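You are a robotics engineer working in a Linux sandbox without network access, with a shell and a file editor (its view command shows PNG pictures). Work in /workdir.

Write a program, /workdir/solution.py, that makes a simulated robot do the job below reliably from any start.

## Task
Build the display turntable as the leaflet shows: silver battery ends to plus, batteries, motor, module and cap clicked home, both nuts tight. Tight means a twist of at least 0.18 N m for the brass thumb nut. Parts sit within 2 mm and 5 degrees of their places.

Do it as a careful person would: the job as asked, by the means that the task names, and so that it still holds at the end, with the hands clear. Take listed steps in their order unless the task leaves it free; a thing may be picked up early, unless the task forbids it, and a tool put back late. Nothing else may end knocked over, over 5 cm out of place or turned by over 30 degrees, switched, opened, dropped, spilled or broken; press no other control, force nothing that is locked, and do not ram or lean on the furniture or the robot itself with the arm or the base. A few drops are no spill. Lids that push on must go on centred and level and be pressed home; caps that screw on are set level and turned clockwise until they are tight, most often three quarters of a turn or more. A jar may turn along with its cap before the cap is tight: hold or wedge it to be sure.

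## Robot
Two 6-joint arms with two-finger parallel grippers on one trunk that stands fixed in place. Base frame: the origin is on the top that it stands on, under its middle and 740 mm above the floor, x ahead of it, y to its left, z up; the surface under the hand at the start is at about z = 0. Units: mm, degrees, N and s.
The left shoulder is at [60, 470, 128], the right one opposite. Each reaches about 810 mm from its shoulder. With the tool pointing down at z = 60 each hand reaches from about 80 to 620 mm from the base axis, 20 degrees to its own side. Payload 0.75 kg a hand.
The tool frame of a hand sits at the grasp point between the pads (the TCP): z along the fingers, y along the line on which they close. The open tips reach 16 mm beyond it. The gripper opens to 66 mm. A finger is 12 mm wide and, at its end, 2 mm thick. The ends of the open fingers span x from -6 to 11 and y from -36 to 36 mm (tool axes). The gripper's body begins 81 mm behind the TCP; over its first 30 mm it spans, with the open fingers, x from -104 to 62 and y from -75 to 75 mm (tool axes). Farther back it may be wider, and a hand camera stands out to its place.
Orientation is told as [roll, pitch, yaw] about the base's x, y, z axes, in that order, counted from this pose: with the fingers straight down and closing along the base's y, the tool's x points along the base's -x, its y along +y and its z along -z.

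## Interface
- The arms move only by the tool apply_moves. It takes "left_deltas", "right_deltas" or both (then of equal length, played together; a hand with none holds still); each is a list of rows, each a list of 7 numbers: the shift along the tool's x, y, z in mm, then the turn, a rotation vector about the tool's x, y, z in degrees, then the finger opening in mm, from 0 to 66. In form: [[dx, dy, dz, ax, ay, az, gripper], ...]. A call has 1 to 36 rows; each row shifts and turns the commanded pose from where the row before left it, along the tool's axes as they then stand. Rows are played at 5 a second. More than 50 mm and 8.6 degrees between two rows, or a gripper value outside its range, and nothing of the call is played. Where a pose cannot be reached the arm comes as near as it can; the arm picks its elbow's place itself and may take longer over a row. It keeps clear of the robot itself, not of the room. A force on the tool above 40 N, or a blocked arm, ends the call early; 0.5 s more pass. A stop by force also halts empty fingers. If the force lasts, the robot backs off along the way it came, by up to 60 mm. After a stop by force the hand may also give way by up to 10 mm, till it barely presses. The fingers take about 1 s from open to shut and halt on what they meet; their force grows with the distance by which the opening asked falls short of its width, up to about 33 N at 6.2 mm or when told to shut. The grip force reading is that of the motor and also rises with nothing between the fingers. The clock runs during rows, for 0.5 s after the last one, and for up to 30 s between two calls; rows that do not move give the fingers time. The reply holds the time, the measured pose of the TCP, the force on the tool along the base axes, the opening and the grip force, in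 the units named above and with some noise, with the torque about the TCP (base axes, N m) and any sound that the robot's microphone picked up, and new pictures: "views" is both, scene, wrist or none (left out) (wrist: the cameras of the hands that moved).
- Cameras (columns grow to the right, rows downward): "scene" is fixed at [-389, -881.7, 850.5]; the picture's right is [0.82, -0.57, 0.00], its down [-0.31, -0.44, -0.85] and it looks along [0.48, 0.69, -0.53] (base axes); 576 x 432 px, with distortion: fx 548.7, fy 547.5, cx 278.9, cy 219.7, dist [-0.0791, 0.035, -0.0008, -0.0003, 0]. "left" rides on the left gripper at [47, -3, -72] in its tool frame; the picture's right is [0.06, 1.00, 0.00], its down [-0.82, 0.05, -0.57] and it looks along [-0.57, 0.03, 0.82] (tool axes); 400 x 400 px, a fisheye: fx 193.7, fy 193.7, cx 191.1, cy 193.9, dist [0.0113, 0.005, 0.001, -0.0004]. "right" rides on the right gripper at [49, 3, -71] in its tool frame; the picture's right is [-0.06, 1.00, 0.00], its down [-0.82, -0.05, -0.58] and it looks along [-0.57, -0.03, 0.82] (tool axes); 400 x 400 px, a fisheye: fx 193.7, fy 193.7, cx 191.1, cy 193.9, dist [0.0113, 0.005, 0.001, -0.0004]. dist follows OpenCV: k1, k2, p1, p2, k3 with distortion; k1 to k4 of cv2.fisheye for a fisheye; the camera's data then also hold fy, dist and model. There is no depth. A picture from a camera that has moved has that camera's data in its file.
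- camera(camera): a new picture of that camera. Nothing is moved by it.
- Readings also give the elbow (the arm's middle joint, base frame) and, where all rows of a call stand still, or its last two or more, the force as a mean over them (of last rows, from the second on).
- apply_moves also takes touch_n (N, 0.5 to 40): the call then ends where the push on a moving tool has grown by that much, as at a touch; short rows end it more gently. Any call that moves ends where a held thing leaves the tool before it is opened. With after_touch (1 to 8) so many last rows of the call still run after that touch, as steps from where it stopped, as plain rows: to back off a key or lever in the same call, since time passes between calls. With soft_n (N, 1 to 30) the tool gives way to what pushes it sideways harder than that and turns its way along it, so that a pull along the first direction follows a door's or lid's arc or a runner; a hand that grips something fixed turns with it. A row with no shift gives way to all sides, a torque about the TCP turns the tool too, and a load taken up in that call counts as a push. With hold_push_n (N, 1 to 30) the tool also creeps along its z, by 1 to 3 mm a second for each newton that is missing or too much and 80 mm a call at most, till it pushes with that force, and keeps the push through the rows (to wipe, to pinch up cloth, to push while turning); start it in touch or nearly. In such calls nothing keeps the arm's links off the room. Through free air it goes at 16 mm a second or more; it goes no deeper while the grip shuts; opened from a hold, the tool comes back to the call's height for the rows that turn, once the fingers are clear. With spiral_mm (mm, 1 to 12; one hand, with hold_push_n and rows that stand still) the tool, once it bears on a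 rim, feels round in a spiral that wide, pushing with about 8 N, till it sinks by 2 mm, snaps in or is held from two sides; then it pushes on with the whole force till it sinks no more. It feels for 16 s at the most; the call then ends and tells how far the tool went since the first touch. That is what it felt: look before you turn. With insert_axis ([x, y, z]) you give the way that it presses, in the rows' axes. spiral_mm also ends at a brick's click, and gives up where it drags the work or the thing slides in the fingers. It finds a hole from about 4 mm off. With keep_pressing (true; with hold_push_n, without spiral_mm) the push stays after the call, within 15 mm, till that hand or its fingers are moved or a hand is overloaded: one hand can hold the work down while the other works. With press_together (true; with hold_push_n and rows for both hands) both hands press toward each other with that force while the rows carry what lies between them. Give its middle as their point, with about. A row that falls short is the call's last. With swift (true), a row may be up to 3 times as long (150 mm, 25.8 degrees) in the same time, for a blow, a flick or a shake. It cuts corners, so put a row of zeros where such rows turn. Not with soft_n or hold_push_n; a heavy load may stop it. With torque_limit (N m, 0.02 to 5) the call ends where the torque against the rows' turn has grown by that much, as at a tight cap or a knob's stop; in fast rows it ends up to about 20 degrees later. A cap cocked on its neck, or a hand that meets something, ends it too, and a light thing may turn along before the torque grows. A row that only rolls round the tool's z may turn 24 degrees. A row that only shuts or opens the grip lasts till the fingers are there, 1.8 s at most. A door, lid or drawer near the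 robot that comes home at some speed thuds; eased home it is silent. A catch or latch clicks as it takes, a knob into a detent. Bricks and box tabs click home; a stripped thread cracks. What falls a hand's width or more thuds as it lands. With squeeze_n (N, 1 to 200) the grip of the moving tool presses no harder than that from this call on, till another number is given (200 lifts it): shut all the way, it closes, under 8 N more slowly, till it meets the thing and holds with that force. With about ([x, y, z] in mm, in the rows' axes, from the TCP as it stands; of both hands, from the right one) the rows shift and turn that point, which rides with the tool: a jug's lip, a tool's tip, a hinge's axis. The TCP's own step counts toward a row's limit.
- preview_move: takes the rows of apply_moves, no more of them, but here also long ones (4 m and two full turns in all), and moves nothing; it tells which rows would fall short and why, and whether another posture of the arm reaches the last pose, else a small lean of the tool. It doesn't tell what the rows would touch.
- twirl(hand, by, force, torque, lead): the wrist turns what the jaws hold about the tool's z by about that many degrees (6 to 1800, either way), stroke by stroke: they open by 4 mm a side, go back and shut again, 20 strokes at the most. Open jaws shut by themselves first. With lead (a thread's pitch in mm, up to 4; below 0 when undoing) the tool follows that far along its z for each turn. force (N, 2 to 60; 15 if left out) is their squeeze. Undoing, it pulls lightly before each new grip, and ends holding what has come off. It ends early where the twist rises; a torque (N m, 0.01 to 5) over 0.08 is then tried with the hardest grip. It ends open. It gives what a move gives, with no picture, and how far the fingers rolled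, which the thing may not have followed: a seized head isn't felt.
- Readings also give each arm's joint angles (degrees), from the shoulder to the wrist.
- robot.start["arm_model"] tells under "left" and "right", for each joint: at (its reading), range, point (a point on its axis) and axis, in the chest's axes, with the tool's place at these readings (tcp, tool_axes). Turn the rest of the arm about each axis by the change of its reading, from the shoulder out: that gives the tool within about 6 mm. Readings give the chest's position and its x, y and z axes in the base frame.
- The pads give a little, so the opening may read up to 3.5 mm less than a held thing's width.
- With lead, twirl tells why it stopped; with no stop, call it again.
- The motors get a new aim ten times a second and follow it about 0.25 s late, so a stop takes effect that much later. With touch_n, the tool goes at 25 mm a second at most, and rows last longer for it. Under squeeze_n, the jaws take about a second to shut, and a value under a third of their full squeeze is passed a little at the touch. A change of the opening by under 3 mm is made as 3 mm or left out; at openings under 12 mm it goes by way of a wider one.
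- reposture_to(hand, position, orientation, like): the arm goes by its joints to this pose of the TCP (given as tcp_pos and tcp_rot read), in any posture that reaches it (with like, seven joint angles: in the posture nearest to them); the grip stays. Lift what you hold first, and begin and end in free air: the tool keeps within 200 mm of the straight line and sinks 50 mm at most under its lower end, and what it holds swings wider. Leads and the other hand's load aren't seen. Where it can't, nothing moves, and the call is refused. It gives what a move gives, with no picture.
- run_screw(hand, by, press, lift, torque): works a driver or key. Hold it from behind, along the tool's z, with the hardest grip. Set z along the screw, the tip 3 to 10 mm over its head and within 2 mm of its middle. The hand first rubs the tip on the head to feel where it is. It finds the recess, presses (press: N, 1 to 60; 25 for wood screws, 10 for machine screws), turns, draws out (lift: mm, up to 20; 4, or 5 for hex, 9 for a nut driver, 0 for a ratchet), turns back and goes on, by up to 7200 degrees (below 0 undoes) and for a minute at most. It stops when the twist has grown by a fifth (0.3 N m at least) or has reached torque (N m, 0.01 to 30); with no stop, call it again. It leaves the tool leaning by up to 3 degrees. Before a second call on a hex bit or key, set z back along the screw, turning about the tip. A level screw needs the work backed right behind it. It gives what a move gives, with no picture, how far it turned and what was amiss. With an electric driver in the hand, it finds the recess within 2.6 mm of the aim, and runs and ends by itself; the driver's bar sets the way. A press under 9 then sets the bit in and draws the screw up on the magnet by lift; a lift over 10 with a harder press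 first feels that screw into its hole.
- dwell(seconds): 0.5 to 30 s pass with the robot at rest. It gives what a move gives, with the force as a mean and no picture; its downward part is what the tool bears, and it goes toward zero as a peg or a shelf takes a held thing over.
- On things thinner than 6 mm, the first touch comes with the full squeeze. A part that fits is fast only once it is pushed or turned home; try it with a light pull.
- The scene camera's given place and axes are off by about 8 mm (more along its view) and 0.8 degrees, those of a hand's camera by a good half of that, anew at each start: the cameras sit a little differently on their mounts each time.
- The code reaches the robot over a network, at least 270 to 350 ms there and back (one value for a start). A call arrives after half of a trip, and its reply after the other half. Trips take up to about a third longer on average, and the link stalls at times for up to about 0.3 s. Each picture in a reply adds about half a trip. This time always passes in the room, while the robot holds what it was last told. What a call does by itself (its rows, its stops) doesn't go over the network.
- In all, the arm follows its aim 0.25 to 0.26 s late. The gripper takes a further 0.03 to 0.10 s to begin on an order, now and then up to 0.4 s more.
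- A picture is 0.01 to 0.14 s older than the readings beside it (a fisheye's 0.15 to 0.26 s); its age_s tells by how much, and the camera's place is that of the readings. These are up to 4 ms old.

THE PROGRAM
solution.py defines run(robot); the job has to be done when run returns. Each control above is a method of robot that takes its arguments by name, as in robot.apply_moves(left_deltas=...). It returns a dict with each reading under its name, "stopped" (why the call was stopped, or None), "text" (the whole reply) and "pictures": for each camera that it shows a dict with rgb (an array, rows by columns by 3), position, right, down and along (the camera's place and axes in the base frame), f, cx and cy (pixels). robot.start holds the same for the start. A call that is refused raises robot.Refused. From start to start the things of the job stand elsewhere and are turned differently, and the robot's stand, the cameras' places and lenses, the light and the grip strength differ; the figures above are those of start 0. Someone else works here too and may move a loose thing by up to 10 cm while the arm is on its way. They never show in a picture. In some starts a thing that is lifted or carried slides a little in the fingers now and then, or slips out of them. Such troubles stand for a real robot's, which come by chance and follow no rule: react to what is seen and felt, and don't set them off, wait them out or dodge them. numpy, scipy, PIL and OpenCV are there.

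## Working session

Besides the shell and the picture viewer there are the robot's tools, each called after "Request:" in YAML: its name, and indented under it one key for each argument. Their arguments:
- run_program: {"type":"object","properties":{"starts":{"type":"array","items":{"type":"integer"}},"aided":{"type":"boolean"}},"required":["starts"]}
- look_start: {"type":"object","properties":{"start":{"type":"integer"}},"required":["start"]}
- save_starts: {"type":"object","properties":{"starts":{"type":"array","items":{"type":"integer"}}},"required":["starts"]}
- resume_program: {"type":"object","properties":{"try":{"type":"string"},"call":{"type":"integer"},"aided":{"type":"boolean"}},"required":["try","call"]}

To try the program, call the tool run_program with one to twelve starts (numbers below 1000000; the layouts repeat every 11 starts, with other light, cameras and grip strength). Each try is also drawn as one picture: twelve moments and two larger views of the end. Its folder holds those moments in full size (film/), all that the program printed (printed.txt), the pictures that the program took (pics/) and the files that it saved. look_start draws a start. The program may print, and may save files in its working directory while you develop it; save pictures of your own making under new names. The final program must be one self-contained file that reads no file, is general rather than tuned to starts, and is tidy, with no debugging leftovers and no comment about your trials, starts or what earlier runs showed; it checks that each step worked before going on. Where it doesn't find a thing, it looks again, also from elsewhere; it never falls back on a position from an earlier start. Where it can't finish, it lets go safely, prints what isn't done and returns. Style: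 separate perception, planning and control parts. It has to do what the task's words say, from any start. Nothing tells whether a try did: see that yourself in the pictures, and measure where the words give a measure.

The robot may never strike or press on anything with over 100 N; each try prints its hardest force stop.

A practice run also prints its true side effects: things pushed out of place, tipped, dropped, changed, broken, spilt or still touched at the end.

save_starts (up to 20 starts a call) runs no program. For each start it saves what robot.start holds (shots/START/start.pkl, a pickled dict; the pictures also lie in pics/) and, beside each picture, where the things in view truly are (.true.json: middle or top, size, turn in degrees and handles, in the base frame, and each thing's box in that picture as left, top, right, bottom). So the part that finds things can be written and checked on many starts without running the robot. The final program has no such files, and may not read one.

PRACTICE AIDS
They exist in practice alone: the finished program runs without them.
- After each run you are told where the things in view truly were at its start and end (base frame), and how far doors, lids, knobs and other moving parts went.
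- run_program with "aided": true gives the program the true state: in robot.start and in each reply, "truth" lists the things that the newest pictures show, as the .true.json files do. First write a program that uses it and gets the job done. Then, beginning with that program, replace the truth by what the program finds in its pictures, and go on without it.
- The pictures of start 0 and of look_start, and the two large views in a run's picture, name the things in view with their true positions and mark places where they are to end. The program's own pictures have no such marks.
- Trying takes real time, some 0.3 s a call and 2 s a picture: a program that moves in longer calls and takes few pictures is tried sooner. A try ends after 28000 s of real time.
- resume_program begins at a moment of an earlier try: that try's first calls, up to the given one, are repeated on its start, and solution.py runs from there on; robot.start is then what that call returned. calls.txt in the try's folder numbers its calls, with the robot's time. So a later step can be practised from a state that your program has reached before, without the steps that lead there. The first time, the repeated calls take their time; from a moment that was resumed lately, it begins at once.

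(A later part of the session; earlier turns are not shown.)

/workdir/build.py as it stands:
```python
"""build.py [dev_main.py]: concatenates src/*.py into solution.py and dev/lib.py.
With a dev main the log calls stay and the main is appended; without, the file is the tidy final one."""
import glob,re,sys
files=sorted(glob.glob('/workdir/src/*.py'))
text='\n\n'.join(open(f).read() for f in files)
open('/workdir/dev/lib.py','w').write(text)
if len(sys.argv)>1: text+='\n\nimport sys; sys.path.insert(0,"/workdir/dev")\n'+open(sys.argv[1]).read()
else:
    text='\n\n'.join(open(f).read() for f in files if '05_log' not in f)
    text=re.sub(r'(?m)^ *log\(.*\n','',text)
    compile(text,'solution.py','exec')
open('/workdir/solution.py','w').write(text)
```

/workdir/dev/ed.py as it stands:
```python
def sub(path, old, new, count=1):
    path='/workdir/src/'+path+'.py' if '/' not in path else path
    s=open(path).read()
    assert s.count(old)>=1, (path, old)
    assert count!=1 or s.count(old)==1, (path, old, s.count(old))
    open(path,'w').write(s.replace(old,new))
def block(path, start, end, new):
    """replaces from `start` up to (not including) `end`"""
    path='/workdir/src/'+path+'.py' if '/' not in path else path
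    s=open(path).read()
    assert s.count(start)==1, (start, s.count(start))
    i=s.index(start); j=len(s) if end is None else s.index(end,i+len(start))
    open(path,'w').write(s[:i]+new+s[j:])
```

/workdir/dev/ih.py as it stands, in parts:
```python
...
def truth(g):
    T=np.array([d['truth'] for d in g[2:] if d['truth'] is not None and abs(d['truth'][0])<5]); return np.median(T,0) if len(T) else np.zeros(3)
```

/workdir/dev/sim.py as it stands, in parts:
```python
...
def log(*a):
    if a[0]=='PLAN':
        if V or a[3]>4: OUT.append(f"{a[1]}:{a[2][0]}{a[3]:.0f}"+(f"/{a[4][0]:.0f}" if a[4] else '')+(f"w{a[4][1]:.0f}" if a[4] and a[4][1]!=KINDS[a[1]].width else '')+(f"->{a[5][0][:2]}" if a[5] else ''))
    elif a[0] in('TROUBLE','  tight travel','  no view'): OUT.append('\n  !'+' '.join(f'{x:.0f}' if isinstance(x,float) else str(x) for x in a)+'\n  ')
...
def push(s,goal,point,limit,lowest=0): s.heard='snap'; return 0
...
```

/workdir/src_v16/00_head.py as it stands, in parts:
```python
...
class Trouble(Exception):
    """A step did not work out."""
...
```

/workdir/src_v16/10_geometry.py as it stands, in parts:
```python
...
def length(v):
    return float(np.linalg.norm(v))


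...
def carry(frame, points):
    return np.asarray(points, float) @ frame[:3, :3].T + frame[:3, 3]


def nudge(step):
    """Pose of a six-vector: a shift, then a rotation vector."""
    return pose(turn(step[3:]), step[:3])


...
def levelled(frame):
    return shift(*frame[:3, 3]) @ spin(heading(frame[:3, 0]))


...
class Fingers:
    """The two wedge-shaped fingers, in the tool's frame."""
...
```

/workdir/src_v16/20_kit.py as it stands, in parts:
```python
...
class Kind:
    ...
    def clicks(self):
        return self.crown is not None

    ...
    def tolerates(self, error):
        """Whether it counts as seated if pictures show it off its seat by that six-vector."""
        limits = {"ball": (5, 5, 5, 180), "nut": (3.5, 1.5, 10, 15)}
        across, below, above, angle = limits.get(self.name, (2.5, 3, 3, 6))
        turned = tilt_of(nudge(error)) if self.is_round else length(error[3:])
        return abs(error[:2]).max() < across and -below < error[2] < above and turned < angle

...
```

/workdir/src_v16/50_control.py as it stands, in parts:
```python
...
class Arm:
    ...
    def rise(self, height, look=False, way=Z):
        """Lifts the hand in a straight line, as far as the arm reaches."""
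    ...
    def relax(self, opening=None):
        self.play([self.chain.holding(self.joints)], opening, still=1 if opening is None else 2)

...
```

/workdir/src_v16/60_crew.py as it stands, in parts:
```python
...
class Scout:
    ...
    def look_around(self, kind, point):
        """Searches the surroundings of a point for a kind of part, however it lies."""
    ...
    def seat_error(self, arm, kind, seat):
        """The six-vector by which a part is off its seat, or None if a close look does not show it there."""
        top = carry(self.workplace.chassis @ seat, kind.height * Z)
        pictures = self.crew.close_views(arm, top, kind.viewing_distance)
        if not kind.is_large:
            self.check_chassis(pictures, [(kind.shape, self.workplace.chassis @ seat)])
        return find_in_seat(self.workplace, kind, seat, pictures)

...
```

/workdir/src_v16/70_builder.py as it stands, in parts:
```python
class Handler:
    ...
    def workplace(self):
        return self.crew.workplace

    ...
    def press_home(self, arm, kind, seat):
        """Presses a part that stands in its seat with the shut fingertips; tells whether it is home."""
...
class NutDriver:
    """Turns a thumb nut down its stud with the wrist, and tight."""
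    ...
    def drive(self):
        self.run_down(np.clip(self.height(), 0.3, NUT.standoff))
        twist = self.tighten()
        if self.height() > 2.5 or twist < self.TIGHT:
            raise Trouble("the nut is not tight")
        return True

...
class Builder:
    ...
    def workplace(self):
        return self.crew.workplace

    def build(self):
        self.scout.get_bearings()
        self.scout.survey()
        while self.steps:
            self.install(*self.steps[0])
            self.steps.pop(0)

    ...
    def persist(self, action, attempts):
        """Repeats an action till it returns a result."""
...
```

```bash
cd /workdir/dev && sed -i 's/lowest=-4.5):","        return height\\n",/lowest=-4.5):",None,/' e19a.py && cat >> e19a.py <<'EOF'
sub(B,"    NUDGING, PUSHING = 11.0, 33.0  # N\n","    NUDGING, PUSHING, PRESSING = 11.0, 33.0, 37.0  # N\n")
sub(B,'''            if height < kind.guide + 1 and arm.push(goal, point, self.NUDGING, self.MOUTH) <= self.MOUTH:
                arm.push(goal, point, self.PUSHING)
        return "snap" in arm.heard or -arm.miss(goal, point)[2] < 1.5
''','''            if height < kind.guide + 1 and arm.push(goal, point, self.NUDGING, self.MOUTH) <= self.MOUTH:
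                arm.push(goal, point, self.PUSHING, leeway=kind.leeway)
        miss = arm.miss(goal, point)
        return "snap" in arm.heard or (-miss[2] < 1.5 and length(miss[:2]) < kind.leeway)
''')
sub(B,'''with the shut fingertips; tells whether it is home."""''','''with the shut fingertips, till it clicks."""''')
sub(B,'''            arm.push(goal, Fingers.TIP, self.PUSHING)
        height = -arm.miss(goal, Fingers.TIP)[2]
        arm.relax()
        arm.rise(25)
        return "snap" in arm.heard or height < 1.5
''','''            arm.push(goal, Fingers.TIP, self.PRESSING)
        arm.relax()
        arm.rise(25)
''')
block(B,'''        has_clicked = kind.clicks and "snap" in arm.heard
''','''        self.scout.look_around(kind, carry(self.workplace.chassis, seat''','''        for _ in range(3):
            with suppress(Trouble):
                error = self.scout.seat_error(arm, kind, seat)
                if error is None:
                    continue
                if "snap" in arm.heard if kind.clicks else kind.tolerates(error):
                    return seat @ levelled(nudge(error)) if kind.is_large else seat
                if kind.clicks:
                    self.handler.press_home(arm, kind, seat)
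        log("NOT SEATED?")
        if kind.clicks and "snap" in arm.heard:
            print(f"The {kind.name} has clicked, though the pictures do not confirm that it is in its seat.")
            return seat
''')
sub(B,'''raise Trouble(f"the {kind.name} has not stayed in its seat")''','''raise Trouble(f"the {kind.name} is not home in its seat")''')
sub(B,'''            raise Trouble("the nut is not tight")
        return True
''','''            raise Trouble("the nut is not tight")
        return twist
''')
sub(B,'''    def drive(self):
''','''    def drive(self):
        """Returns the hardest twist that the nut has stood."""
''')
sub(B,'''            self.persist(NutDriver(self.crew, self.scout, seat).drive, 3)
''','''            twist = self.persist(NutDriver(self.crew, self.scout, seat).drive, 3)
            print(f"A nut is tight; the wrist read {twist:.2f} N m.")
''')
sub(B,'''        builder.build()
    except''','''        builder.build()
        print("The turntable is built.")
    except''')
EOF
python3 e19a.py && cd .. && python3 build.py dev/m_full.py && sed -n '/def confirm/,/def choose/p' src/70_builder.py && sed -n '/^def pecks/,/^$/p' src/40_planning.py && cat dev/sim.py | head -70
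```

```text
    def confirm(self, arm, kind, seat):
        """Looks whether a part is in its seat, and presses it home if it has not clicked.

        Returns its pose on the chassis.
        """
        for _ in range(3):
            with suppress(Trouble):
                error = self.scout.seat_error(arm, kind, seat)
                if error is None:
                    continue
                if "snap" in arm.heard if kind.clicks else kind.tolerates(error):
                    return seat @ levelled(nudge(error)) if kind.is_large else seat
                if kind.clicks:
                    self.handler.press_home(arm, kind, seat)
        log("NOT SEATED?")
        if kind.clicks and "snap" in arm.heard:
            print(f"The {kind.name} has clicked, though the pictures do not confirm that it is in its seat.")
            return seat
        self.scout.look_around(kind, carry(self.workplace.chassis, seat[:3, 3]))
        raise Trouble(f"the {kind.name} is not home in its seat")

    def choose(self, kind, seat):
def pecks(kind):
    """The shifts and turns off the aim with which a part is tried, till it goes on."""
    if kind is PLATTER:
        return [spin(angle) for angle in (0, 0, 13, -13, 26, -26, 39, -39)]
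    angles = (0, 0, 1, -1) if kind is PLATE else (0, 0)
    return [spin(angle) for angle in angles] + [shift(*step) for step in 1.5 * circle(6)[[3, 0, 4, 1, 2, 5]]]

"""kinematic dry run of the Builder: python3 sim.py LAYOUTS [seed] ; seed>0 displaces parts at random"""
import sys,pickle,time,lib
from lib import *
np.set_printoptions(precision=0,suppress=True,linewidth=200)
KINDS={k.name:k for k,_ in LEAFLET}
OUT=[]; V='-v' in sys.argv
def log(*a):
    if a[0]=='PLAN':
        if V or a[3]>4: OUT.append(f"{a[1]}:{a[2][0]}{a[3]:.0f}"+(f"/{a[4][0]:.0f}" if a[4] else '')+(f"w{a[4][1]:.0f}" if a[4] and a[4][1]!=KINDS[a[1]].width else '')+(f"->{a[5][0][:2]}" if a[5] else ''))
    elif a[0] in('TROUBLE','  tight travel','  no view'): OUT.append('\n  !'+' '.join(f'{x:.0f}' if isinstance(x,float) else str(x) for x in a)+'\n  ')
lib.log=log; lib.print=lambda *a:None
class Fake:
    def __init__(s,start): s.start=start
    class Refused(Exception): pass
class Pic:
    def __init__(s,arm): s.hand=arm.hand
B=[None]; WORST=[0,'']; ROWS=[0]
def settle(arm,aim):
    arm.aim=aim; arm.joints=aim-arm.chain.dead_band(aim)[0]; arm.width=max(arm.opening,arm.span if arm.load else getattr(arm,'between',0) if arm.opening==0 else 0)
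def _send(s,steps,aim,look=False,**o): ROWS[0]+=len(steps)+4; settle(s,aim)
Arm._send=_send; Arm.picture=lambda s:Pic(s)
def reposture(s,j): settle(s,np.array(j)); s.knows_aim=True
Arm.reposture=reposture
def body(s,f):
    W=carry(f,[(-6,89,-74),(-6,-89,-74),(-19,0,-70),(43,0,-119)])-s.chain.shoulder*(X+Y)
    return np.linalg.norm(np.maximum(np.c_[np.hypot(W[:,0],W[:,1])-110,W[:,2]-103],0),axis=1).min()<5
Arm.meets_own_body=body
def put(s,frame):
    q=s.solve(frame,s.joints)
    if q is None: raise Stopped('out of reach')
    settle(s,s.chain.holding(q))
def descend(s,goal,point,height,**o): height=max(height,0); put(s,moved(goal,height*Z)); ROWS[0]+=40; return height
Arm.descend=descend; Arm.align=lambda s,goal,point,**k: put(s,goal)
def push(s,goal,point,limit,lowest=0): s.heard='snap'; return 0
Arm.push=push
_follow=Arm.follow
def follow(s,way,opening=None,look=False):
    for q in way:
        if body(s,s.calibration.hand(q)): OUT.append(f'\n  !body {s.calibration.hand(q)[:3,3]}\n  '); break
    return _follow(s,way,opening,look)
Arm.follow=follow
lib.track=lambda part,pic,**k: True; lib.find_grasp=lambda k,e,p:e; lib.find_slide=lambda *a:None; lib.refit_chassis=lambda w,*a:Fit(w.chassis,1,None,300)
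lib.find_in_seat=lambda w,k,seat,p: np.zeros(6); lib.find_post=lambda *a: np.zeros(3); lib.square_turn=lambda s,g,p: spin(RNG.uniform(0,90)); lib.shows_hole=lambda part,p: part.pose[:3,2]@TRUE[0]>0
TRUE=[None]
def inspect(s,arm,part):
    s.crew.close_views(arm,part.position+part.kind.height*Z,part.kind.viewing_distance)
    if 20<tilt_of(part.pose)<40 and getattr(part,'first',None) is None: part.pose=shift(*part.position[:2],s.workplace.floor(part.position))
    if 97<tilt_of(part.pose)<106 and part.score==1: part.pose=moved(pose(turn_between(part.pose[:3,2],part.pose[:3,2]*(X+Y))@part.pose[:3,:3],part.position),-0.5*Z)
    if part.kind is CAP: TRUE[0]=part.pose[:3,2]; s._tell_ends(arm,part,[None])
    return part
Scout.inspect=inspect
_pick=Handler.pick
def pick(s,arm,part,grip): arm.between=part.kind.span(grip); _pick(s,arm,part,grip)
Handler.pick=pick
def drive(s):
    s.scout.seat_error(s.arm,NUT,s.seat); s.come_down(6,150); s.arm.roll(300); s.arm.rise(20); s.come_down(.3,30); s.arm.rise(20); return True
NutDriver.drive=drive
def survey(s): raise Trouble('survey')
def go(n,seed):
    global RNG; RNG=np.random.default_rng(seed*100+n)
    C,parts=pickle.load(open('/workdir/dev/layouts.pkl','rb'))[n]
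    b=Builder(Fake(pickle.load(open(f'/workdir/shots/{n}/start.pkl','rb')))); w=b.crew.workplace=Workplace(C)
    w.loose=[Part(KINDS[k],f) for k,f in parts]
    for p in w.loose: p.first=1
    if seed:
        for i in RNG.permutation(16)[:8]:
            p=w.loose[i]
            for _ in range(30):
                c=p.position+RNG.uniform(40,100)*circle(360)[RNG.integers(360)]; fl=w.floor(c+p.kind.radius*circle(16)); c[2]=fl[0]
                f=shift(*c)@spin(RNG.uniform(0,360)); sk=carry(f,p.kind.shape.skin)
```

```bash
cd /workdir && sed -i 's/def push(s,goal,point,limit,lowest=0)/def push(s,goal,point,limit,lowest=0,leeway=0)/' dev/sim.py
```

```text
(no output)
```

Request:
run_program:
  starts: [120,49,118,124,125,126,127,128,129,130,131,133]
  aided: true

```text
start 120: the program ran to its end; ended at 2054 s after 983 calls; force stops 0; side effects: none; picture: runs/048_start120/film.png
truly, at the start (base frame, mm): white gear middle [266.0, -382.0, 17.0], turned -93.0 degrees; yellow gear middle [181.0, -132.0, 17.0], turned -110.0 degrees; blue gear middle [171.0, -275.0, 17.0], turned -70.0 degrees; red drive gear middle [358.0, -399.0, 39.0], turned -70.0 degrees; clear top plate middle [360.0, 353.0, 18.0], turned 95.0 degrees; steel ball middle [438.0, 225.0, 17.0], turned -39.0 degrees; steel ball middle [270.0, 102.0, 17.0], turned 60.0 degrees; steel ball middle [232.0, 105.0, 17.0], turned 136.0 degrees; black platter middle [388.0, -279.0, 19.0], turned -179.0 degrees; green battery middle [211.0, 161.0, 17.0], turned 38.0 degrees; green battery middle [375.0, 206.0, 17.0], turned -89.0 degrees; brass thumb nut middle [165.0, 32.0, 17.0], turned -81.0 degrees; brass thumb nut middle [245.0, -262.0, 17.0], turned -60.0 degrees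; round motor middle [309.0, 154.0, 22.0], turned 24.0 degrees; speed module middle [154.0, 198.0, 15.0], turned 169.0 degrees; silver centre cap middle [434.0, -413.0, 17.0], turned 171.0 degrees
truly, at the end (base frame, mm): white gear middle [284.0, -80.0, 47.0], turned -62.0 degrees; yellow gear middle [311.0, -95.0, 52.0], turned -126.0 degrees; red drive gear middle [313.0, -40.0, 84.0], turned -23.0 degrees; clear top plate middle [313.0, -41.0, 76.0], turned -90.0 degrees; steel ball middle [287.0, 5.0, 80.0], turned -69.0 degrees; steel ball middle [365.0, -40.0, 80.0], turned 59.0 degrees; steel ball middle [288.0, -86.0, 80.0], turned 34.0 degrees; black platter middle [313.0, -40.0, 95.0], turned -113.0 degrees; brass thumb nut middle [255.0, 38.0, 79.0], turned -91.0 degrees; brass thumb nut middle [371.0, -118.0, 79.0], turned -99.0 degrees; silver centre cap middle [313.0, -40.0, 111.0], turned -159.0 degrees; yellow paint bottle middle [331.0, -744.0, 41.0], turned -90.0 degrees; small colour cup middle [389.0, -744.0, 24.0], turned -90.0 degrees; needle oil bottle middle [275.0, -744.0, 31.0], turned -90.0 degrees; green paint bottle middle [331.0, -802.0, 41.0], turned -90.0 degrees; turntable chassis middle [313.0, -40.0, 47.0], turned -90.0 degrees
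Trying again: the module has moved.
Trying again: the module is not where it was seen.
A nut is tight; the wrist read 0.45 N m.
A nut is tight; the wrist read 0.39 N m.
The turntable is built.

start 49: the program ran to its end; ended at 2111 s after 1259 calls; force stops 0; side effects: none; picture: runs/048_start49/film.png
truly, at the start (base frame, mm): white gear middle [243.0, -73.0, 17.0], turned -168.0 degrees; yellow gear middle [208.0, -146.0, 15.0], turned -131.0 degrees; blue gear middle [337.0, -271.0, 17.0], turned -20.0 degrees; red drive gear middle [351.0, -141.0, 39.0], turned -39.0 degrees; clear top plate middle [460.0, 339.0, 18.0], turned 178.0 degrees; steel ball middle [260.0, 63.0, 17.0], turned -13.0 degrees; steel ball middle [314.0, 145.0, 17.0], turned 155.0 degrees; steel ball middle [346.0, 161.0, 17.0], turned 14.0 degrees; black platter middle [505.0, -367.0, 19.0], turned 18.0 degrees; green battery middle [280.0, 284.0, 17.0], turned -148.0 degrees; green battery middle [214.0, 396.0, 17.0], turned -137.0 degrees; brass thumb nut middle [237.0, 263.0, 17.0], turned -41.0 degrees; brass thumb nut middle [214.0, 159.0, 17.0], turned 102.0 degrees; round motor middle [250.0, 100.0, 22.0], turned -91.0 degrees; speed module middle [279.0, 422.0, 9.0], turned -3.0 degrees; silver centre cap middle [265.0, -400.0, 11.0], turned -20.0 degrees
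truly, at the end (base frame, mm): white gear middle [335.0, -30.0, 47.0], turned -169.0 degrees; yellow gear middle [362.0, -44.0, 52.0], turned 132.0 degrees; red drive gear middle [363.0, 10.0, 84.0], turned -28.0 degrees; clear top plate middle [363.0, 11.0, 76.0], turned -90.0 degrees; steel ball middle [337.0, -34.0, 80.0], turned 52.0 degrees; steel ball middle [337.0, 56.0, 80.0], turned 170.0 degrees; steel ball middle [415.0, 10.0, 80.0], turned 15.0 degrees; black platter middle [363.0, 10.0, 95.0], turned 64.0 degrees; brass thumb nut middle [421.0, -68.0, 79.0], turned -127.0 degrees; brass thumb nut middle [305.0, 88.0, 79.0], turned 82.0 degrees; silver centre cap middle [363.0, 10.0, 111.0], turned 124.0 degrees; yellow paint bottle middle [381.0, -694.0, 41.0], turned -90.0 degrees; needle oil bottle middle [325.0, -694.0, 31.0], turned -90.0 degrees; small colour cup middle [439.0, -694.0, 24.0], turned -90.0 degrees; green paint bottle middle [381.0, -752.0, 41.0], turned -90.0 degrees; cleaner bottle middle [381.0, -810.0, 44.0], turned -90.0 degrees
truly, parts that move: blue mailer front wall turns from 90 (shut) to 0 (open) degrees: 0 at the start, 0 to 0 on the way, 0 at the end; blue mailer left outer wall turns from 90 (shut) to 0 (open) degrees: -0 at the start, -0 to -0 on the way, -0 at the end; blue mailer back wall turns from 90 (shut) to 0 (open) degrees: -0 at the start, -0 to -0 on the way, -0 at the end; blue mailer left back ear turns from 90 (shut) to 0 (open) degrees: 0 at the start, 0 to 0 on the way, 0 at the end; blue mailer right back ear turns from 90 (shut) to 0 (open) degrees: 0 at the start, 0 to 0 on the way, 0 at the end
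A nut is tight; the wrist read 0.37 N m.
A nut is tight; the wrist read 0.46 N m.
The turntable is built.

start 118: the program ran to its end; ended at 2182 s after 1216 calls; force stops 0; side effects: none; picture: runs/048_start118/film.png
truly, at the start (base frame, mm): white gear middle [286.0, -273.0, 17.0], turned 76.0 degrees; yellow gear middle [202.0, -33.0, 14.0], turned 154.0 degrees; blue gear middle [508.0, -254.0, 17.0], turned -112.0 degrees; red drive gear middle [382.0, -266.0, 39.0], turned 158.0 degrees; clear top plate middle [496.0, 440.0, 18.0], turned 3.0 degrees; steel ball middle [235.0, 426.0, 17.0], turned 172.0 degrees; steel ball middle [113.0, 144.0, 7.0], turned -82.0 degrees; steel ball middle [206.0, 240.0, 7.0], turned 117.0 degrees; black platter middle [347.0, -72.0, 19.0], turned 88.0 degrees; green battery middle [325.0, 249.0, 17.0], turned 3.0 degrees; green battery middle [251.0, 567.0, 7.0], turned 168.0 degrees; brass thumb nut middle [217.0, 186.0, 17.0], turned 124.0 degrees; brass thumb nut middle [285.0, 370.0, 17.0], turned -91.0 degrees; round motor middle [258.0, 259.0, 22.0], turned 104.0 degrees; speed module middle [228.0, 315.0, 19.0], turned -50.0 degrees; silver centre cap middle [271.0, -208.0, 17.0], turned -104.0 degrees
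truly, at the end (base frame, mm): white gear middle [335.0, 70.0, 47.0], turned 89.0 degrees; yellow gear middle [362.0, 56.0, 52.0], turned 49.0 degrees; clear top plate middle [364.0, 110.0, 76.0], turned -90.0 degrees; black platter middle [363.0, 110.0, 95.0], turned 136.0 degrees; brass thumb nut middle [305.0, 188.0, 79.0], turned 118.0 degrees; brass thumb nut middle [421.0, 32.0, 79.0], turned -150.0 degrees; round motor middle [327.0, 100.0, 32.0], turned 119.0 degrees; silver centre cap middle [363.0, 110.0, 111.0], turned -59.0 degrees; yellow paint bottle middle [381.0, -594.0, 41.0], turned -90.0 degrees; needle oil bottle middle [325.0, -594.0, 31.0], turned -90.0 degrees; small colour cup middle [439.0, -594.0, 24.0], turned -90.0 degrees; green paint bottle middle [381.0, -652.0, 41.0], turned -90.0 degrees; cleaner bottle middle [381.0, -710.0, 44.0], turned -90.0 degrees; airbrush middle [318.0, -720.0, 17.0], turned -90.0 degrees; airbrush project board middle [461.0, -710.0, 5.0], turned -90.0 degrees; red paint bottle middle [381.0, -768.0, 41.0], turned -90.0 degrees
A nut is tight; the wrist read 0.37 N m.
A nut is tight; the wrist read 0.50 N m.
The turntable is built.

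start 124: the program ran to its end; ended at 2336 s after 1526 calls; force stops 0; side effects: none; picture: runs/048_start124/film.png
truly, at the start (base frame, mm): white gear middle [213.0, -395.0, 17.0], turned -90.0 degrees; yellow gear middle [207.0, -180.0, 17.0], turned 25.0 degrees; blue gear middle [235.0, -311.0, 17.0], turned -5.0 degrees; red drive gear middle [476.0, -430.0, 36.0], turned 32.0 degrees; clear top plate middle [433.0, 306.0, 18.0], turned -171.0 degrees; steel ball middle [203.0, 112.0, 17.0], turned -179.0 degrees; black platter middle [368.0, -265.0, 19.0], turned -90.0 degrees; green battery middle [229.0, 351.0, 17.0], turned -179.0 degrees; green battery middle [191.0, 273.0, 19.0], turned 26.0 degrees; brass thumb nut middle [308.0, 148.0, 17.0], turned 23.0 degrees; brass thumb nut middle [273.0, 104.0, 17.0], turned -88.0 degrees; round motor middle [222.0, 172.0, 22.0], turned 51.0 degrees; speed module middle [174.0, 72.0, 19.0], turned -123.0 degrees; silver centre cap middle [332.0, -388.0, 17.0], turned 36.0 degrees; turntable chassis middle [313.0, -40.0, 47.0], turned -90.0 degrees; turntable project board middle [313.0, -40.0, 7.0], turned -90.0 degrees
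truly, at the end (base frame, mm): white gear middle [284.0, -80.0, 47.0], turned -56.0 degrees; yellow gear middle [311.0, -95.0, 52.0], turned 25.0 degrees; red drive gear middle [312.0, -40.0, 84.0], turned 90.0 degrees; clear top plate middle [313.0, -41.0, 76.0], turned -90.0 degrees; steel ball middle [286.0, -85.0, 80.0], turned 23.0 degrees; steel ball middle [365.0, -42.0, 80.0], turned 167.0 degrees; steel ball middle [287.0, 4.0, 80.0], turned -175.0 degrees; black platter middle [313.0, -40.0, 95.0], turned -91.0 degrees; brass thumb nut middle [255.0, 38.0, 79.0], turned -31.0 degrees; brass thumb nut middle [370.0, -119.0, 79.0], turned 63.0 degrees; silver centre cap middle [312.0, -40.0, 111.0], turned 80.0 degrees; yellow paint bottle middle [331.0, -744.0, 41.0], turned -90.0 degrees; small colour cup middle [389.0, -744.0, 24.0], turned -90.0 degrees; needle oil bottle middle [275.0, -744.0, 31.0], turned -90.0 degrees; green paint bottle middle [331.0, -802.0, 41.0], turned -90.0 degrees; turntable chassis middle [312.0, -40.0, 47.0], turned -90.0 degrees
Trying again: the motor has moved.
Trying again: the motor is not where it was seen.
A nut is tight; the wrist read 0.45 N m.
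Trying again: the nut is not home in its seat.
A nut is tight; the wrist read 0.42 N m.
The turntable is built.

start 125: the program ran to its end; ended at 1948 s after 993 calls; force stops 0; side effects: none; picture: runs/048_start125/film.png
truly, at the start (base frame, mm): white gear middle [349.0, -186.0, 17.0], turned -80.0 degrees; yellow gear middle [168.0, -155.0, 17.0], turned -155.0 degrees; blue gear middle [226.0, -228.0, 17.0], turned -72.0 degrees; red drive gear middle [317.0, -301.0, 39.0], turned 100.0 degrees; clear top plate middle [373.0, 335.0, 18.0], turned -90.0 degrees; steel ball middle [267.0, 452.0, 17.0], turned -16.0 degrees; steel ball middle [163.0, 95.0, 17.0], turned 37.0 degrees; steel ball middle [239.0, 294.0, 17.0], turned -116.0 degrees; black platter middle [451.0, -330.0, 19.0], turned 169.0 degrees; green battery middle [164.0, 203.0, 17.0], turned 9.0 degrees; green battery middle [134.0, 153.0, 7.0], turned -92.0 degrees; brass thumb nut middle [242.0, 185.0, 17.0], turned -114.0 degrees; brass thumb nut middle [187.0, -8.0, 17.0], turned -134.0 degrees; round motor middle [188.0, 346.0, 22.0], turned 131.0 degrees; speed module middle [212.0, 467.0, 16.0], turned 78.0 degrees; silver centre cap middle [451.0, -197.0, 17.0], turned -35.0 degrees
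truly, at the end (base frame, mm): red drive gear middle [313.0, 59.0, 84.0], turned 132.0 degrees; clear top plate middle [312.0, 59.0, 76.0], turned -91.0 degrees; steel ball middle [288.0, 105.0, 80.0], turned -105.0 degrees; steel ball middle [286.0, 15.0, 80.0], turned 30.0 degrees; steel ball middle [365.0, 58.0, 80.0], turned -114.0 degrees; black platter middle [313.0, 59.0, 95.0], turned -137.0 degrees; brass thumb nut middle [256.0, 138.0, 79.0], turned -128.0 degrees; brass thumb nut middle [370.0, -20.0, 79.0], turned -146.0 degrees; silver centre cap middle [313.0, 59.0, 111.0], turned -19.0 degrees; yellow paint bottle middle [331.0, -644.0, 41.0], turned -90.0 degrees; small colour cup middle [389.0, -644.0, 24.0], turned -90.0 degrees; needle oil bottle middle [275.0, -644.0, 31.0], turned -90.0 degrees; green paint bottle middle [331.0, -702.0, 41.0], turned -90.0 degrees; cleaner bottle middle [331.0, -760.0, 44.0], turned -90.0 degrees; airbrush middle [268.0, -770.0, 17.0], turned -90.0 degrees; airbrush project board middle [411.0, -760.0, 5.0], turned -90.0 degrees
Trying again: the module has moved.
A nut is tight; the wrist read 0.53 N m.
A nut is tight; the wrist read 0.47 N m.
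Trying again: the ball is not where it was seen.
The turntable is built.

start 126: the program ran to its end; ended at 2051 s after 1238 calls; force stops 0; side effects: none; picture: runs/048_start126/film.png
truly, at the start (base frame, mm): white gear middle [243.0, -73.0, 17.0], turned -168.0 degrees; yellow gear middle [208.0, -146.0, 15.0], turned -131.0 degrees; blue gear middle [337.0, -271.0, 17.0], turned -20.0 degrees; red drive gear middle [351.0, -141.0, 39.0], turned -39.0 degrees; clear top plate middle [460.0, 339.0, 18.0], turned 178.0 degrees; steel ball middle [260.0, 63.0, 17.0], turned -13.0 degrees; steel ball middle [314.0, 145.0, 17.0], turned 155.0 degrees; steel ball middle [346.0, 161.0, 17.0], turned 14.0 degrees; black platter middle [505.0, -367.0, 19.0], turned 18.0 degrees; green battery middle [280.0, 284.0, 17.0], turned -148.0 degrees; green battery middle [214.0, 396.0, 17.0], turned -137.0 degrees; brass thumb nut middle [237.0, 263.0, 17.0], turned -41.0 degrees; brass thumb nut middle [214.0, 159.0, 17.0], turned 102.0 degrees; round motor middle [250.0, 100.0, 22.0], turned -91.0 degrees; speed module middle [279.0, 422.0, 9.0], turned -3.0 degrees; silver centre cap middle [265.0, -400.0, 11.0], turned -20.0 degrees
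truly, at the end (base frame, mm): white gear middle [335.0, -30.0, 47.0], turned -169.0 degrees; yellow gear middle [363.0, -44.0, 52.0], turned 107.0 degrees; red drive gear middle [363.0, 11.0, 84.0], turned -28.0 degrees; clear top plate middle [364.0, 11.0, 76.0], turned -90.0 degrees; steel ball middle [415.0, 12.0, 80.0], turned 58.0 degrees; steel ball middle [337.0, -33.0, 80.0], turned 170.0 degrees; steel ball middle [338.0, 57.0, 80.0], turned -4.0 degrees; black platter middle [364.0, 11.0, 95.0], turned 61.0 degrees; brass thumb nut middle [422.0, -68.0, 79.0], turned -155.0 degrees; brass thumb nut middle [305.0, 88.0, 79.0], turned 65.0 degrees; round motor middle [327.0, 0.0, 32.0], turned -63.0 degrees; silver centre cap middle [363.0, 10.0, 112.0], turned 114.0 degrees; yellow paint bottle middle [381.0, -694.0, 41.0], turned -90.0 degrees; needle oil bottle middle [325.0, -694.0, 31.0], turned -90.0 degrees; small colour cup middle [439.0, -694.0, 24.0], turned -90.0 degrees; green paint bottle middle [381.0, -752.0, 41.0], turned -90.0 degrees
A nut is tight; the wrist read 0.39 N m.
A nut is tight; the wrist read 0.48 N m.
The turntable is built.

start 127: the program ran to its end; ended at 1892 s after 1354 calls; force stops 0; side effects: none; picture: runs/048_start127/film.png
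truly, at the start (base frame, mm): white gear middle [205.0, -433.0, 17.0], turned 127.0 degrees; yellow gear middle [234.0, -191.0, 17.0], turned 45.0 degrees; blue gear middle [213.0, -310.0, 17.0], turned -90.0 degrees; red drive gear middle [342.0, -391.0, 39.0], turned -25.0 degrees; clear top plate middle [373.0, 235.0, 18.0], turned -90.0 degrees; steel ball middle [278.0, 359.0, 17.0], turned -75.0 degrees; steel ball middle [152.0, -33.0, 7.0], turned 77.0 degrees; black platter middle [368.0, -265.0, 19.0], turned -90.0 degrees; green battery middle [209.0, 267.0, 17.0], turned 175.0 degrees; green battery middle [225.0, 334.0, 17.0], turned 92.0 degrees; brass thumb nut middle [305.0, 97.0, 17.0], turned -41.0 degrees; brass thumb nut middle [200.0, -119.0, 17.0], turned 120.0 degrees; round motor middle [185.0, 88.0, 22.0], turned 16.0 degrees; speed module middle [179.0, 174.0, 19.0], turned 167.0 degrees; silver centre cap middle [457.0, -413.0, 17.0], turned 50.0 degrees; turntable chassis middle [313.0, -40.0, 47.0], turned -90.0 degrees
truly, at the end (base frame, mm): white gear middle [284.0, -80.0, 47.0], turned 173.0 degrees; yellow gear middle [311.0, -94.0, 52.0], turned 42.0 degrees; red drive gear middle [313.0, -40.0, 84.0], turned 21.0 degrees; clear top plate middle [312.0, -40.0, 76.0], turned -91.0 degrees; steel ball middle [287.0, 5.0, 80.0], turned -90.0 degrees; steel ball middle [287.0, -84.0, 80.0], turned 30.0 degrees; steel ball middle [364.0, -40.0, 80.0], turned 107.0 degrees; black platter middle [313.0, -40.0, 95.0], turned -69.0 degrees; brass thumb nut middle [255.0, 38.0, 79.0], turned -39.0 degrees; brass thumb nut middle [370.0, -119.0, 79.0], turned 128.0 degrees; silver centre cap middle [313.0, -40.0, 111.0], turned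 95.0 degrees; yellow paint bottle middle [331.0, -744.0, 41.0], turned -90.0 degrees; needle oil bottle middle [275.0, -744.0, 31.0], turned -90.0 degrees; small colour cup middle [389.0, -744.0, 24.0], turned -90.0 degrees; green paint bottle middle [331.0, -802.0, 41.0], turned -90.0 degrees
A nut is tight; the wrist read 0.43 N m.
A nut is tight; the wrist read 0.45 N m.
The turntable is built.

start 128: the program ran to its end; ended at 2107 s after 1044 calls; force stops 0; side effects: none; picture: runs/048_start128/film.png
truly, at the start (base frame, mm): white gear middle [270.0, -298.0, 15.0], turned -121.0 degrees; yellow gear middle [224.0, -137.0, 17.0], turned -127.0 degrees; blue gear middle [257.0, -219.0, 17.0], turned -113.0 degrees; red drive gear middle [401.0, -243.0, 39.0], turned 79.0 degrees; clear top plate middle [493.0, 419.0, 18.0], turned -173.0 degrees; steel ball middle [252.0, 285.0, 17.0], turned 171.0 degrees; steel ball middle [220.0, 277.0, 17.0], turned 20.0 degrees; steel ball middle [240.0, 30.0, 17.0], turned 88.0 degrees; black platter middle [418.0, -115.0, 19.0], turned -90.0 degrees; green battery middle [304.0, 553.0, 7.0], turned -148.0 degrees; green battery middle [309.0, 425.0, 17.0], turned -6.0 degrees; brass thumb nut middle [220.0, 323.0, 17.0], turned -65.0 degrees; brass thumb nut middle [278.0, -47.0, 17.0], turned -43.0 degrees; round motor middle [219.0, 453.0, 22.0], turned 105.0 degrees; speed module middle [361.0, 249.0, 19.0], turned -105.0 degrees; silver centre cap middle [496.0, -242.0, 17.0], turned -69.0 degrees
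truly, at the end (base frame, mm): white gear middle [334.0, 70.0, 47.0], turned -54.0 degrees; yellow gear middle [362.0, 56.0, 52.0], turned -128.0 degrees; clear top plate middle [363.0, 111.0, 76.0], turned -90.0 degrees; black platter middle [363.0, 110.0, 95.0], turned -21.0 degrees; brass thumb nut middle [305.0, 188.0, 79.0], turned -90.0 degrees; brass thumb nut middle [421.0, 32.0, 79.0], turned -50.0 degrees; silver centre cap middle [363.0, 110.0, 111.0], turned 6.0 degrees; yellow paint bottle middle [381.0, -594.0, 41.0], turned -90.0 degrees; needle oil bottle middle [325.0, -594.0, 31.0], turned -90.0 degrees; small colour cup middle [439.0, -594.0, 24.0], turned -90.0 degrees; green paint bottle middle [381.0, -652.0, 41.0], turned -90.0 degrees; cleaner bottle middle [381.0, -710.0, 44.0], turned -90.0 degrees; airbrush middle [318.0, -720.0, 17.0], turned -90.0 degrees; airbrush project board middle [461.0, -710.0, 5.0], turned -90.0 degrees; red paint bottle middle [381.0, -768.0, 41.0], turned -90.0 degrees; turntable chassis middle [363.0, 110.0, 47.0], turned -90.0 degrees
Trying again: the white gear is not where it was seen.
A nut is tight; the wrist read 0.41 N m.
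A nut is tight; the wrist read 0.38 N m.
The turntable is built.

start 129: the program ran to its end; ended at 2090 s after 1209 calls; force stops 0; side effects: none; picture: runs/048_start129/film.png
truly, at the start (base frame, mm): white gear middle [286.0, -273.0, 17.0], turned 76.0 degrees; yellow gear middle [202.0, -33.0, 14.0], turned 154.0 degrees; blue gear middle [508.0, -254.0, 17.0], turned -112.0 degrees; red drive gear middle [382.0, -266.0, 39.0], turned 158.0 degrees; clear top plate middle [496.0, 440.0, 18.0], turned 3.0 degrees; steel ball middle [235.0, 426.0, 17.0], turned 172.0 degrees; steel ball middle [113.0, 144.0, 7.0], turned -82.0 degrees; steel ball middle [206.0, 240.0, 7.0], turned 117.0 degrees; black platter middle [347.0, -72.0, 19.0], turned 88.0 degrees; green battery middle [325.0, 249.0, 17.0], turned 3.0 degrees; green battery middle [251.0, 567.0, 7.0], turned 168.0 degrees; brass thumb nut middle [217.0, 186.0, 17.0], turned 124.0 degrees; brass thumb nut middle [285.0, 370.0, 17.0], turned -91.0 degrees; round motor middle [258.0, 259.0, 22.0], turned 104.0 degrees; speed module middle [228.0, 315.0, 19.0], turned -50.0 degrees; silver centre cap middle [271.0, -208.0, 17.0], turned -104.0 degrees
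truly, at the end (base frame, mm): yellow gear middle [362.0, 56.0, 52.0], turned 49.0 degrees; clear top plate middle [363.0, 111.0, 76.0], turned -90.0 degrees; black platter middle [363.0, 111.0, 95.0], turned 142.0 degrees; brass thumb nut middle [304.0, 188.0, 79.0], turned 117.0 degrees; brass thumb nut middle [421.0, 33.0, 79.0], turned -127.0 degrees; silver centre cap middle [363.0, 110.0, 111.0], turned -77.0 degrees; yellow paint bottle middle [381.0, -594.0, 41.0], turned -90.0 degrees; needle oil bottle middle [325.0, -594.0, 31.0], turned -90.0 degrees; small colour cup middle [439.0, -594.0, 24.0], turned -90.0 degrees; green paint bottle middle [381.0, -652.0, 41.0], turned -90.0 degrees; cleaner bottle middle [381.0, -710.0, 44.0], turned -90.0 degrees; airbrush middle [317.0, -720.0, 17.0], turned -90.0 degrees; airbrush project board middle [461.0, -710.0, 5.0], turned -90.0 degrees; red paint bottle middle [381.0, -768.0, 41.0], turned -90.0 degrees; turntable chassis middle [363.0, 111.0, 47.0], turned -90.0 degrees; turntable project board middle [363.0, 110.0, 7.0], turned -90.0 degrees
A nut is tight; the wrist read 0.37 N m.
A nut is tight; the wrist read 0.37 N m.
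The turntable is built.

start 130: the program ran to its end; ended at 2237 s after 1090 calls; force stops 0; side effects: none; picture: runs/048_start130/film.png
truly, at the start (base frame, mm): white gear middle [284.0, -236.0, 17.0], turned 71.0 degrees; yellow gear middle [240.0, 6.0, 17.0], turned 96.0 degrees; blue gear middle [226.0, -135.0, 17.0], turned 89.0 degrees; red drive gear middle [356.0, -302.0, 37.0], turned 174.0 degrees; clear top plate middle [423.0, 385.0, 18.0], turned -90.0 degrees; steel ball middle [335.0, 241.0, 17.0], turned 148.0 degrees; steel ball middle [204.0, 87.0, 7.0], turned -14.0 degrees; steel ball middle [301.0, 235.0, 17.0], turned 162.0 degrees; black platter middle [418.0, -115.0, 19.0], turned -90.0 degrees; green battery middle [325.0, 470.0, 17.0], turned -81.0 degrees; green battery middle [223.0, 292.0, 17.0], turned 152.0 degrees; brass thumb nut middle [311.0, -20.0, 17.0], turned 33.0 degrees; brass thumb nut middle [205.0, 202.0, 12.0], turned 66.0 degrees; round motor middle [233.0, 354.0, 22.0], turned 126.0 degrees; speed module middle [207.0, 438.0, 16.0], turned -44.0 degrees; silver centre cap middle [434.0, -278.0, 17.0], turned -104.0 degrees
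truly, at the end (base frame, mm): clear top plate middle [362.0, 110.0, 76.0], turned -91.0 degrees; black platter middle [362.0, 110.0, 95.0], turned 25.0 degrees; brass thumb nut middle [304.0, 188.0, 79.0], turned 35.0 degrees; brass thumb nut middle [420.0, 32.0, 79.0], turned 162.0 degrees; silver centre cap middle [362.0, 110.0, 111.0], turned -13.0 degrees; yellow paint bottle middle [381.0, -594.0, 41.0], turned -90.0 degrees; needle oil bottle middle [325.0, -594.0, 31.0], turned -90.0 degrees; small colour cup middle [439.0, -594.0, 24.0], turned -90.0 degrees; green paint bottle middle [381.0, -652.0, 41.0], turned -90.0 degrees; cleaner bottle middle [381.0, -710.0, 44.0], turned -90.0 degrees; airbrush middle [318.0, -720.0, 17.0], turned -90.0 degrees; airbrush project board middle [461.0, -710.0, 5.0], turned -90.0 degrees; red paint bottle middle [381.0, -768.0, 41.0], turned -90.0 degrees; turntable chassis middle [362.0, 110.0, 47.0], turned -90.0 degrees; turntable project board middle [363.0, 110.0, 7.0], turned -90.0 degrees; airbrush caddy middle [552.0, -710.0, 21.0], turned -90.0 degrees
Trying again: the yellow gear has moved.
Trying again: the yellow gear is not where it was seen.
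A nut is tight; the wrist read 0.49 N m.
A nut is tight; the wrist read 0.40 N m.
The turntable is built.

start 131: the program ran to its end; ended at 1798 s after 898 calls; force stops 0; side effects: none; picture: runs/048_start131/film.png
truly, at the start (base frame, mm): white gear middle [266.0, -382.0, 17.0], turned -93.0 degrees; yellow gear middle [181.0, -132.0, 17.0], turned -110.0 degrees; blue gear middle [171.0, -275.0, 17.0], turned -70.0 degrees; red drive gear middle [358.0, -399.0, 39.0], turned -70.0 degrees; clear top plate middle [360.0, 353.0, 18.0], turned 95.0 degrees; steel ball middle [438.0, 225.0, 17.0], turned -39.0 degrees; steel ball middle [270.0, 102.0, 17.0], turned 60.0 degrees; steel ball middle [232.0, 105.0, 17.0], turned 136.0 degrees; black platter middle [388.0, -279.0, 19.0], turned -179.0 degrees; green battery middle [211.0, 161.0, 17.0], turned 38.0 degrees; green battery middle [375.0, 206.0, 17.0], turned -89.0 degrees; brass thumb nut middle [165.0, 32.0, 17.0], turned -81.0 degrees; brass thumb nut middle [245.0, -262.0, 17.0], turned -60.0 degrees; round motor middle [309.0, 154.0, 22.0], turned 24.0 degrees; speed module middle [154.0, 198.0, 15.0], turned 169.0 degrees; silver centre cap middle [434.0, -413.0, 17.0], turned 171.0 degrees
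truly, at the end (base frame, mm): white gear middle [284.0, -80.0, 47.0], turned -53.0 degrees; yellow gear middle [311.0, -95.0, 52.0], turned -126.0 degrees; red drive gear middle [313.0, -40.0, 84.0], turned -25.0 degrees; clear top plate middle [313.0, -40.0, 76.0], turned -90.0 degrees; steel ball middle [287.0, 6.0, 80.0], turned -68.0 degrees; steel ball middle [365.0, -40.0, 80.0], turned 63.0 degrees; steel ball middle [287.0, -85.0, 80.0], turned 75.0 degrees; black platter middle [313.0, -40.0, 95.0], turned -115.0 degrees; brass thumb nut middle [255.0, 38.0, 79.0], turned -107.0 degrees; brass thumb nut middle [370.0, -118.0, 79.0], turned -96.0 degrees; silver centre cap middle [313.0, -40.0, 111.0], turned -145.0 degrees; yellow paint bottle middle [331.0, -744.0, 41.0], turned -90.0 degrees; small colour cup middle [389.0, -744.0, 24.0], turned -90.0 degrees; needle oil bottle middle [275.0, -744.0, 31.0], turned -90.0 degrees; green paint bottle middle [331.0, -802.0, 41.0], turned -90.0 degrees
A nut is tight; the wrist read 0.43 N m.
A nut is tight; the wrist read 0.43 N m.
The turntable is built.

start 133: the program ran to its end; ended at 2408 s after 1183 calls; force stops 0; side effects: none; picture: runs/048_start133/film.png
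truly, at the start (base frame, mm): white gear middle [517.0, -288.0, 16.0], turned 86.0 degrees; yellow gear middle [225.0, -63.0, 17.0], turned 19.0 degrees; blue gear middle [228.0, -137.0, 17.0], turned -9.0 degrees; red drive gear middle [382.0, -257.0, 39.0], turned -45.0 degrees; clear top plate middle [423.0, 385.0, 18.0], turned -90.0 degrees; steel ball middle [202.0, 93.0, 7.0], turned 99.0 degrees; steel ball middle [246.0, 240.0, 17.0], turned -90.0 degrees; steel ball middle [238.0, 303.0, 17.0], turned 110.0 degrees; black platter middle [418.0, -115.0, 19.0], turned -90.0 degrees; green battery middle [308.0, 249.0, 17.0], turned 150.0 degrees; green battery middle [203.0, 197.0, 7.0], turned -88.0 degrees; brass thumb nut middle [257.0, 140.0, 17.0], turned -126.0 degrees; brass thumb nut middle [288.0, -100.0, 17.0], turned 127.0 degrees; round motor middle [247.0, 410.0, 22.0], turned -13.0 degrees; speed module middle [241.0, 18.0, 19.0], turned 39.0 degrees; silver centre cap middle [319.0, -154.0, 17.0], turned 151.0 degrees
truly, at the end (base frame, mm): yellow gear middle [361.0, 56.0, 52.0], turned 38.0 degrees; clear top plate middle [362.0, 111.0, 76.0], turned -90.0 degrees; black platter middle [363.0, 111.0, 95.0], turned 30.0 degrees; brass thumb nut middle [304.0, 189.0, 79.0], turned 164.0 degrees; brass thumb nut middle [421.0, 33.0, 79.0], turned 118.0 degrees; silver centre cap middle [363.0, 110.0, 111.0], turned -134.0 degrees; yellow paint bottle middle [381.0, -594.0, 41.0], turned -90.0 degrees; needle oil bottle middle [325.0, -594.0, 31.0], turned -90.0 degrees; small colour cup middle [439.0, -594.0, 24.0], turned -90.0 degrees; green paint bottle middle [381.0, -652.0, 41.0], turned -90.0 degrees; cleaner bottle middle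 [381.0, -710.0, 44.0], turned -90.0 degrees; airbrush middle [317.0, -720.0, 17.0], turned -90.0 degrees; airbrush project board middle [461.0, -710.0, 5.0], turned -90.0 degrees; red paint bottle middle [381.0, -768.0, 41.0], turned -90.0 degrees; turntable chassis middle [363.0, 111.0, 47.0], turned -90.0 degrees; turntable project board middle [363.0, 110.0, 7.0], turned -90.0 degrees
Trying again: the motor is not where it was seen.
Trying again: the white gear does not go into its place.
A nut is tight; the wrist read 0.54 N m.
A nut is tight; the wrist read 0.44 N m.
The turntable is built.
```

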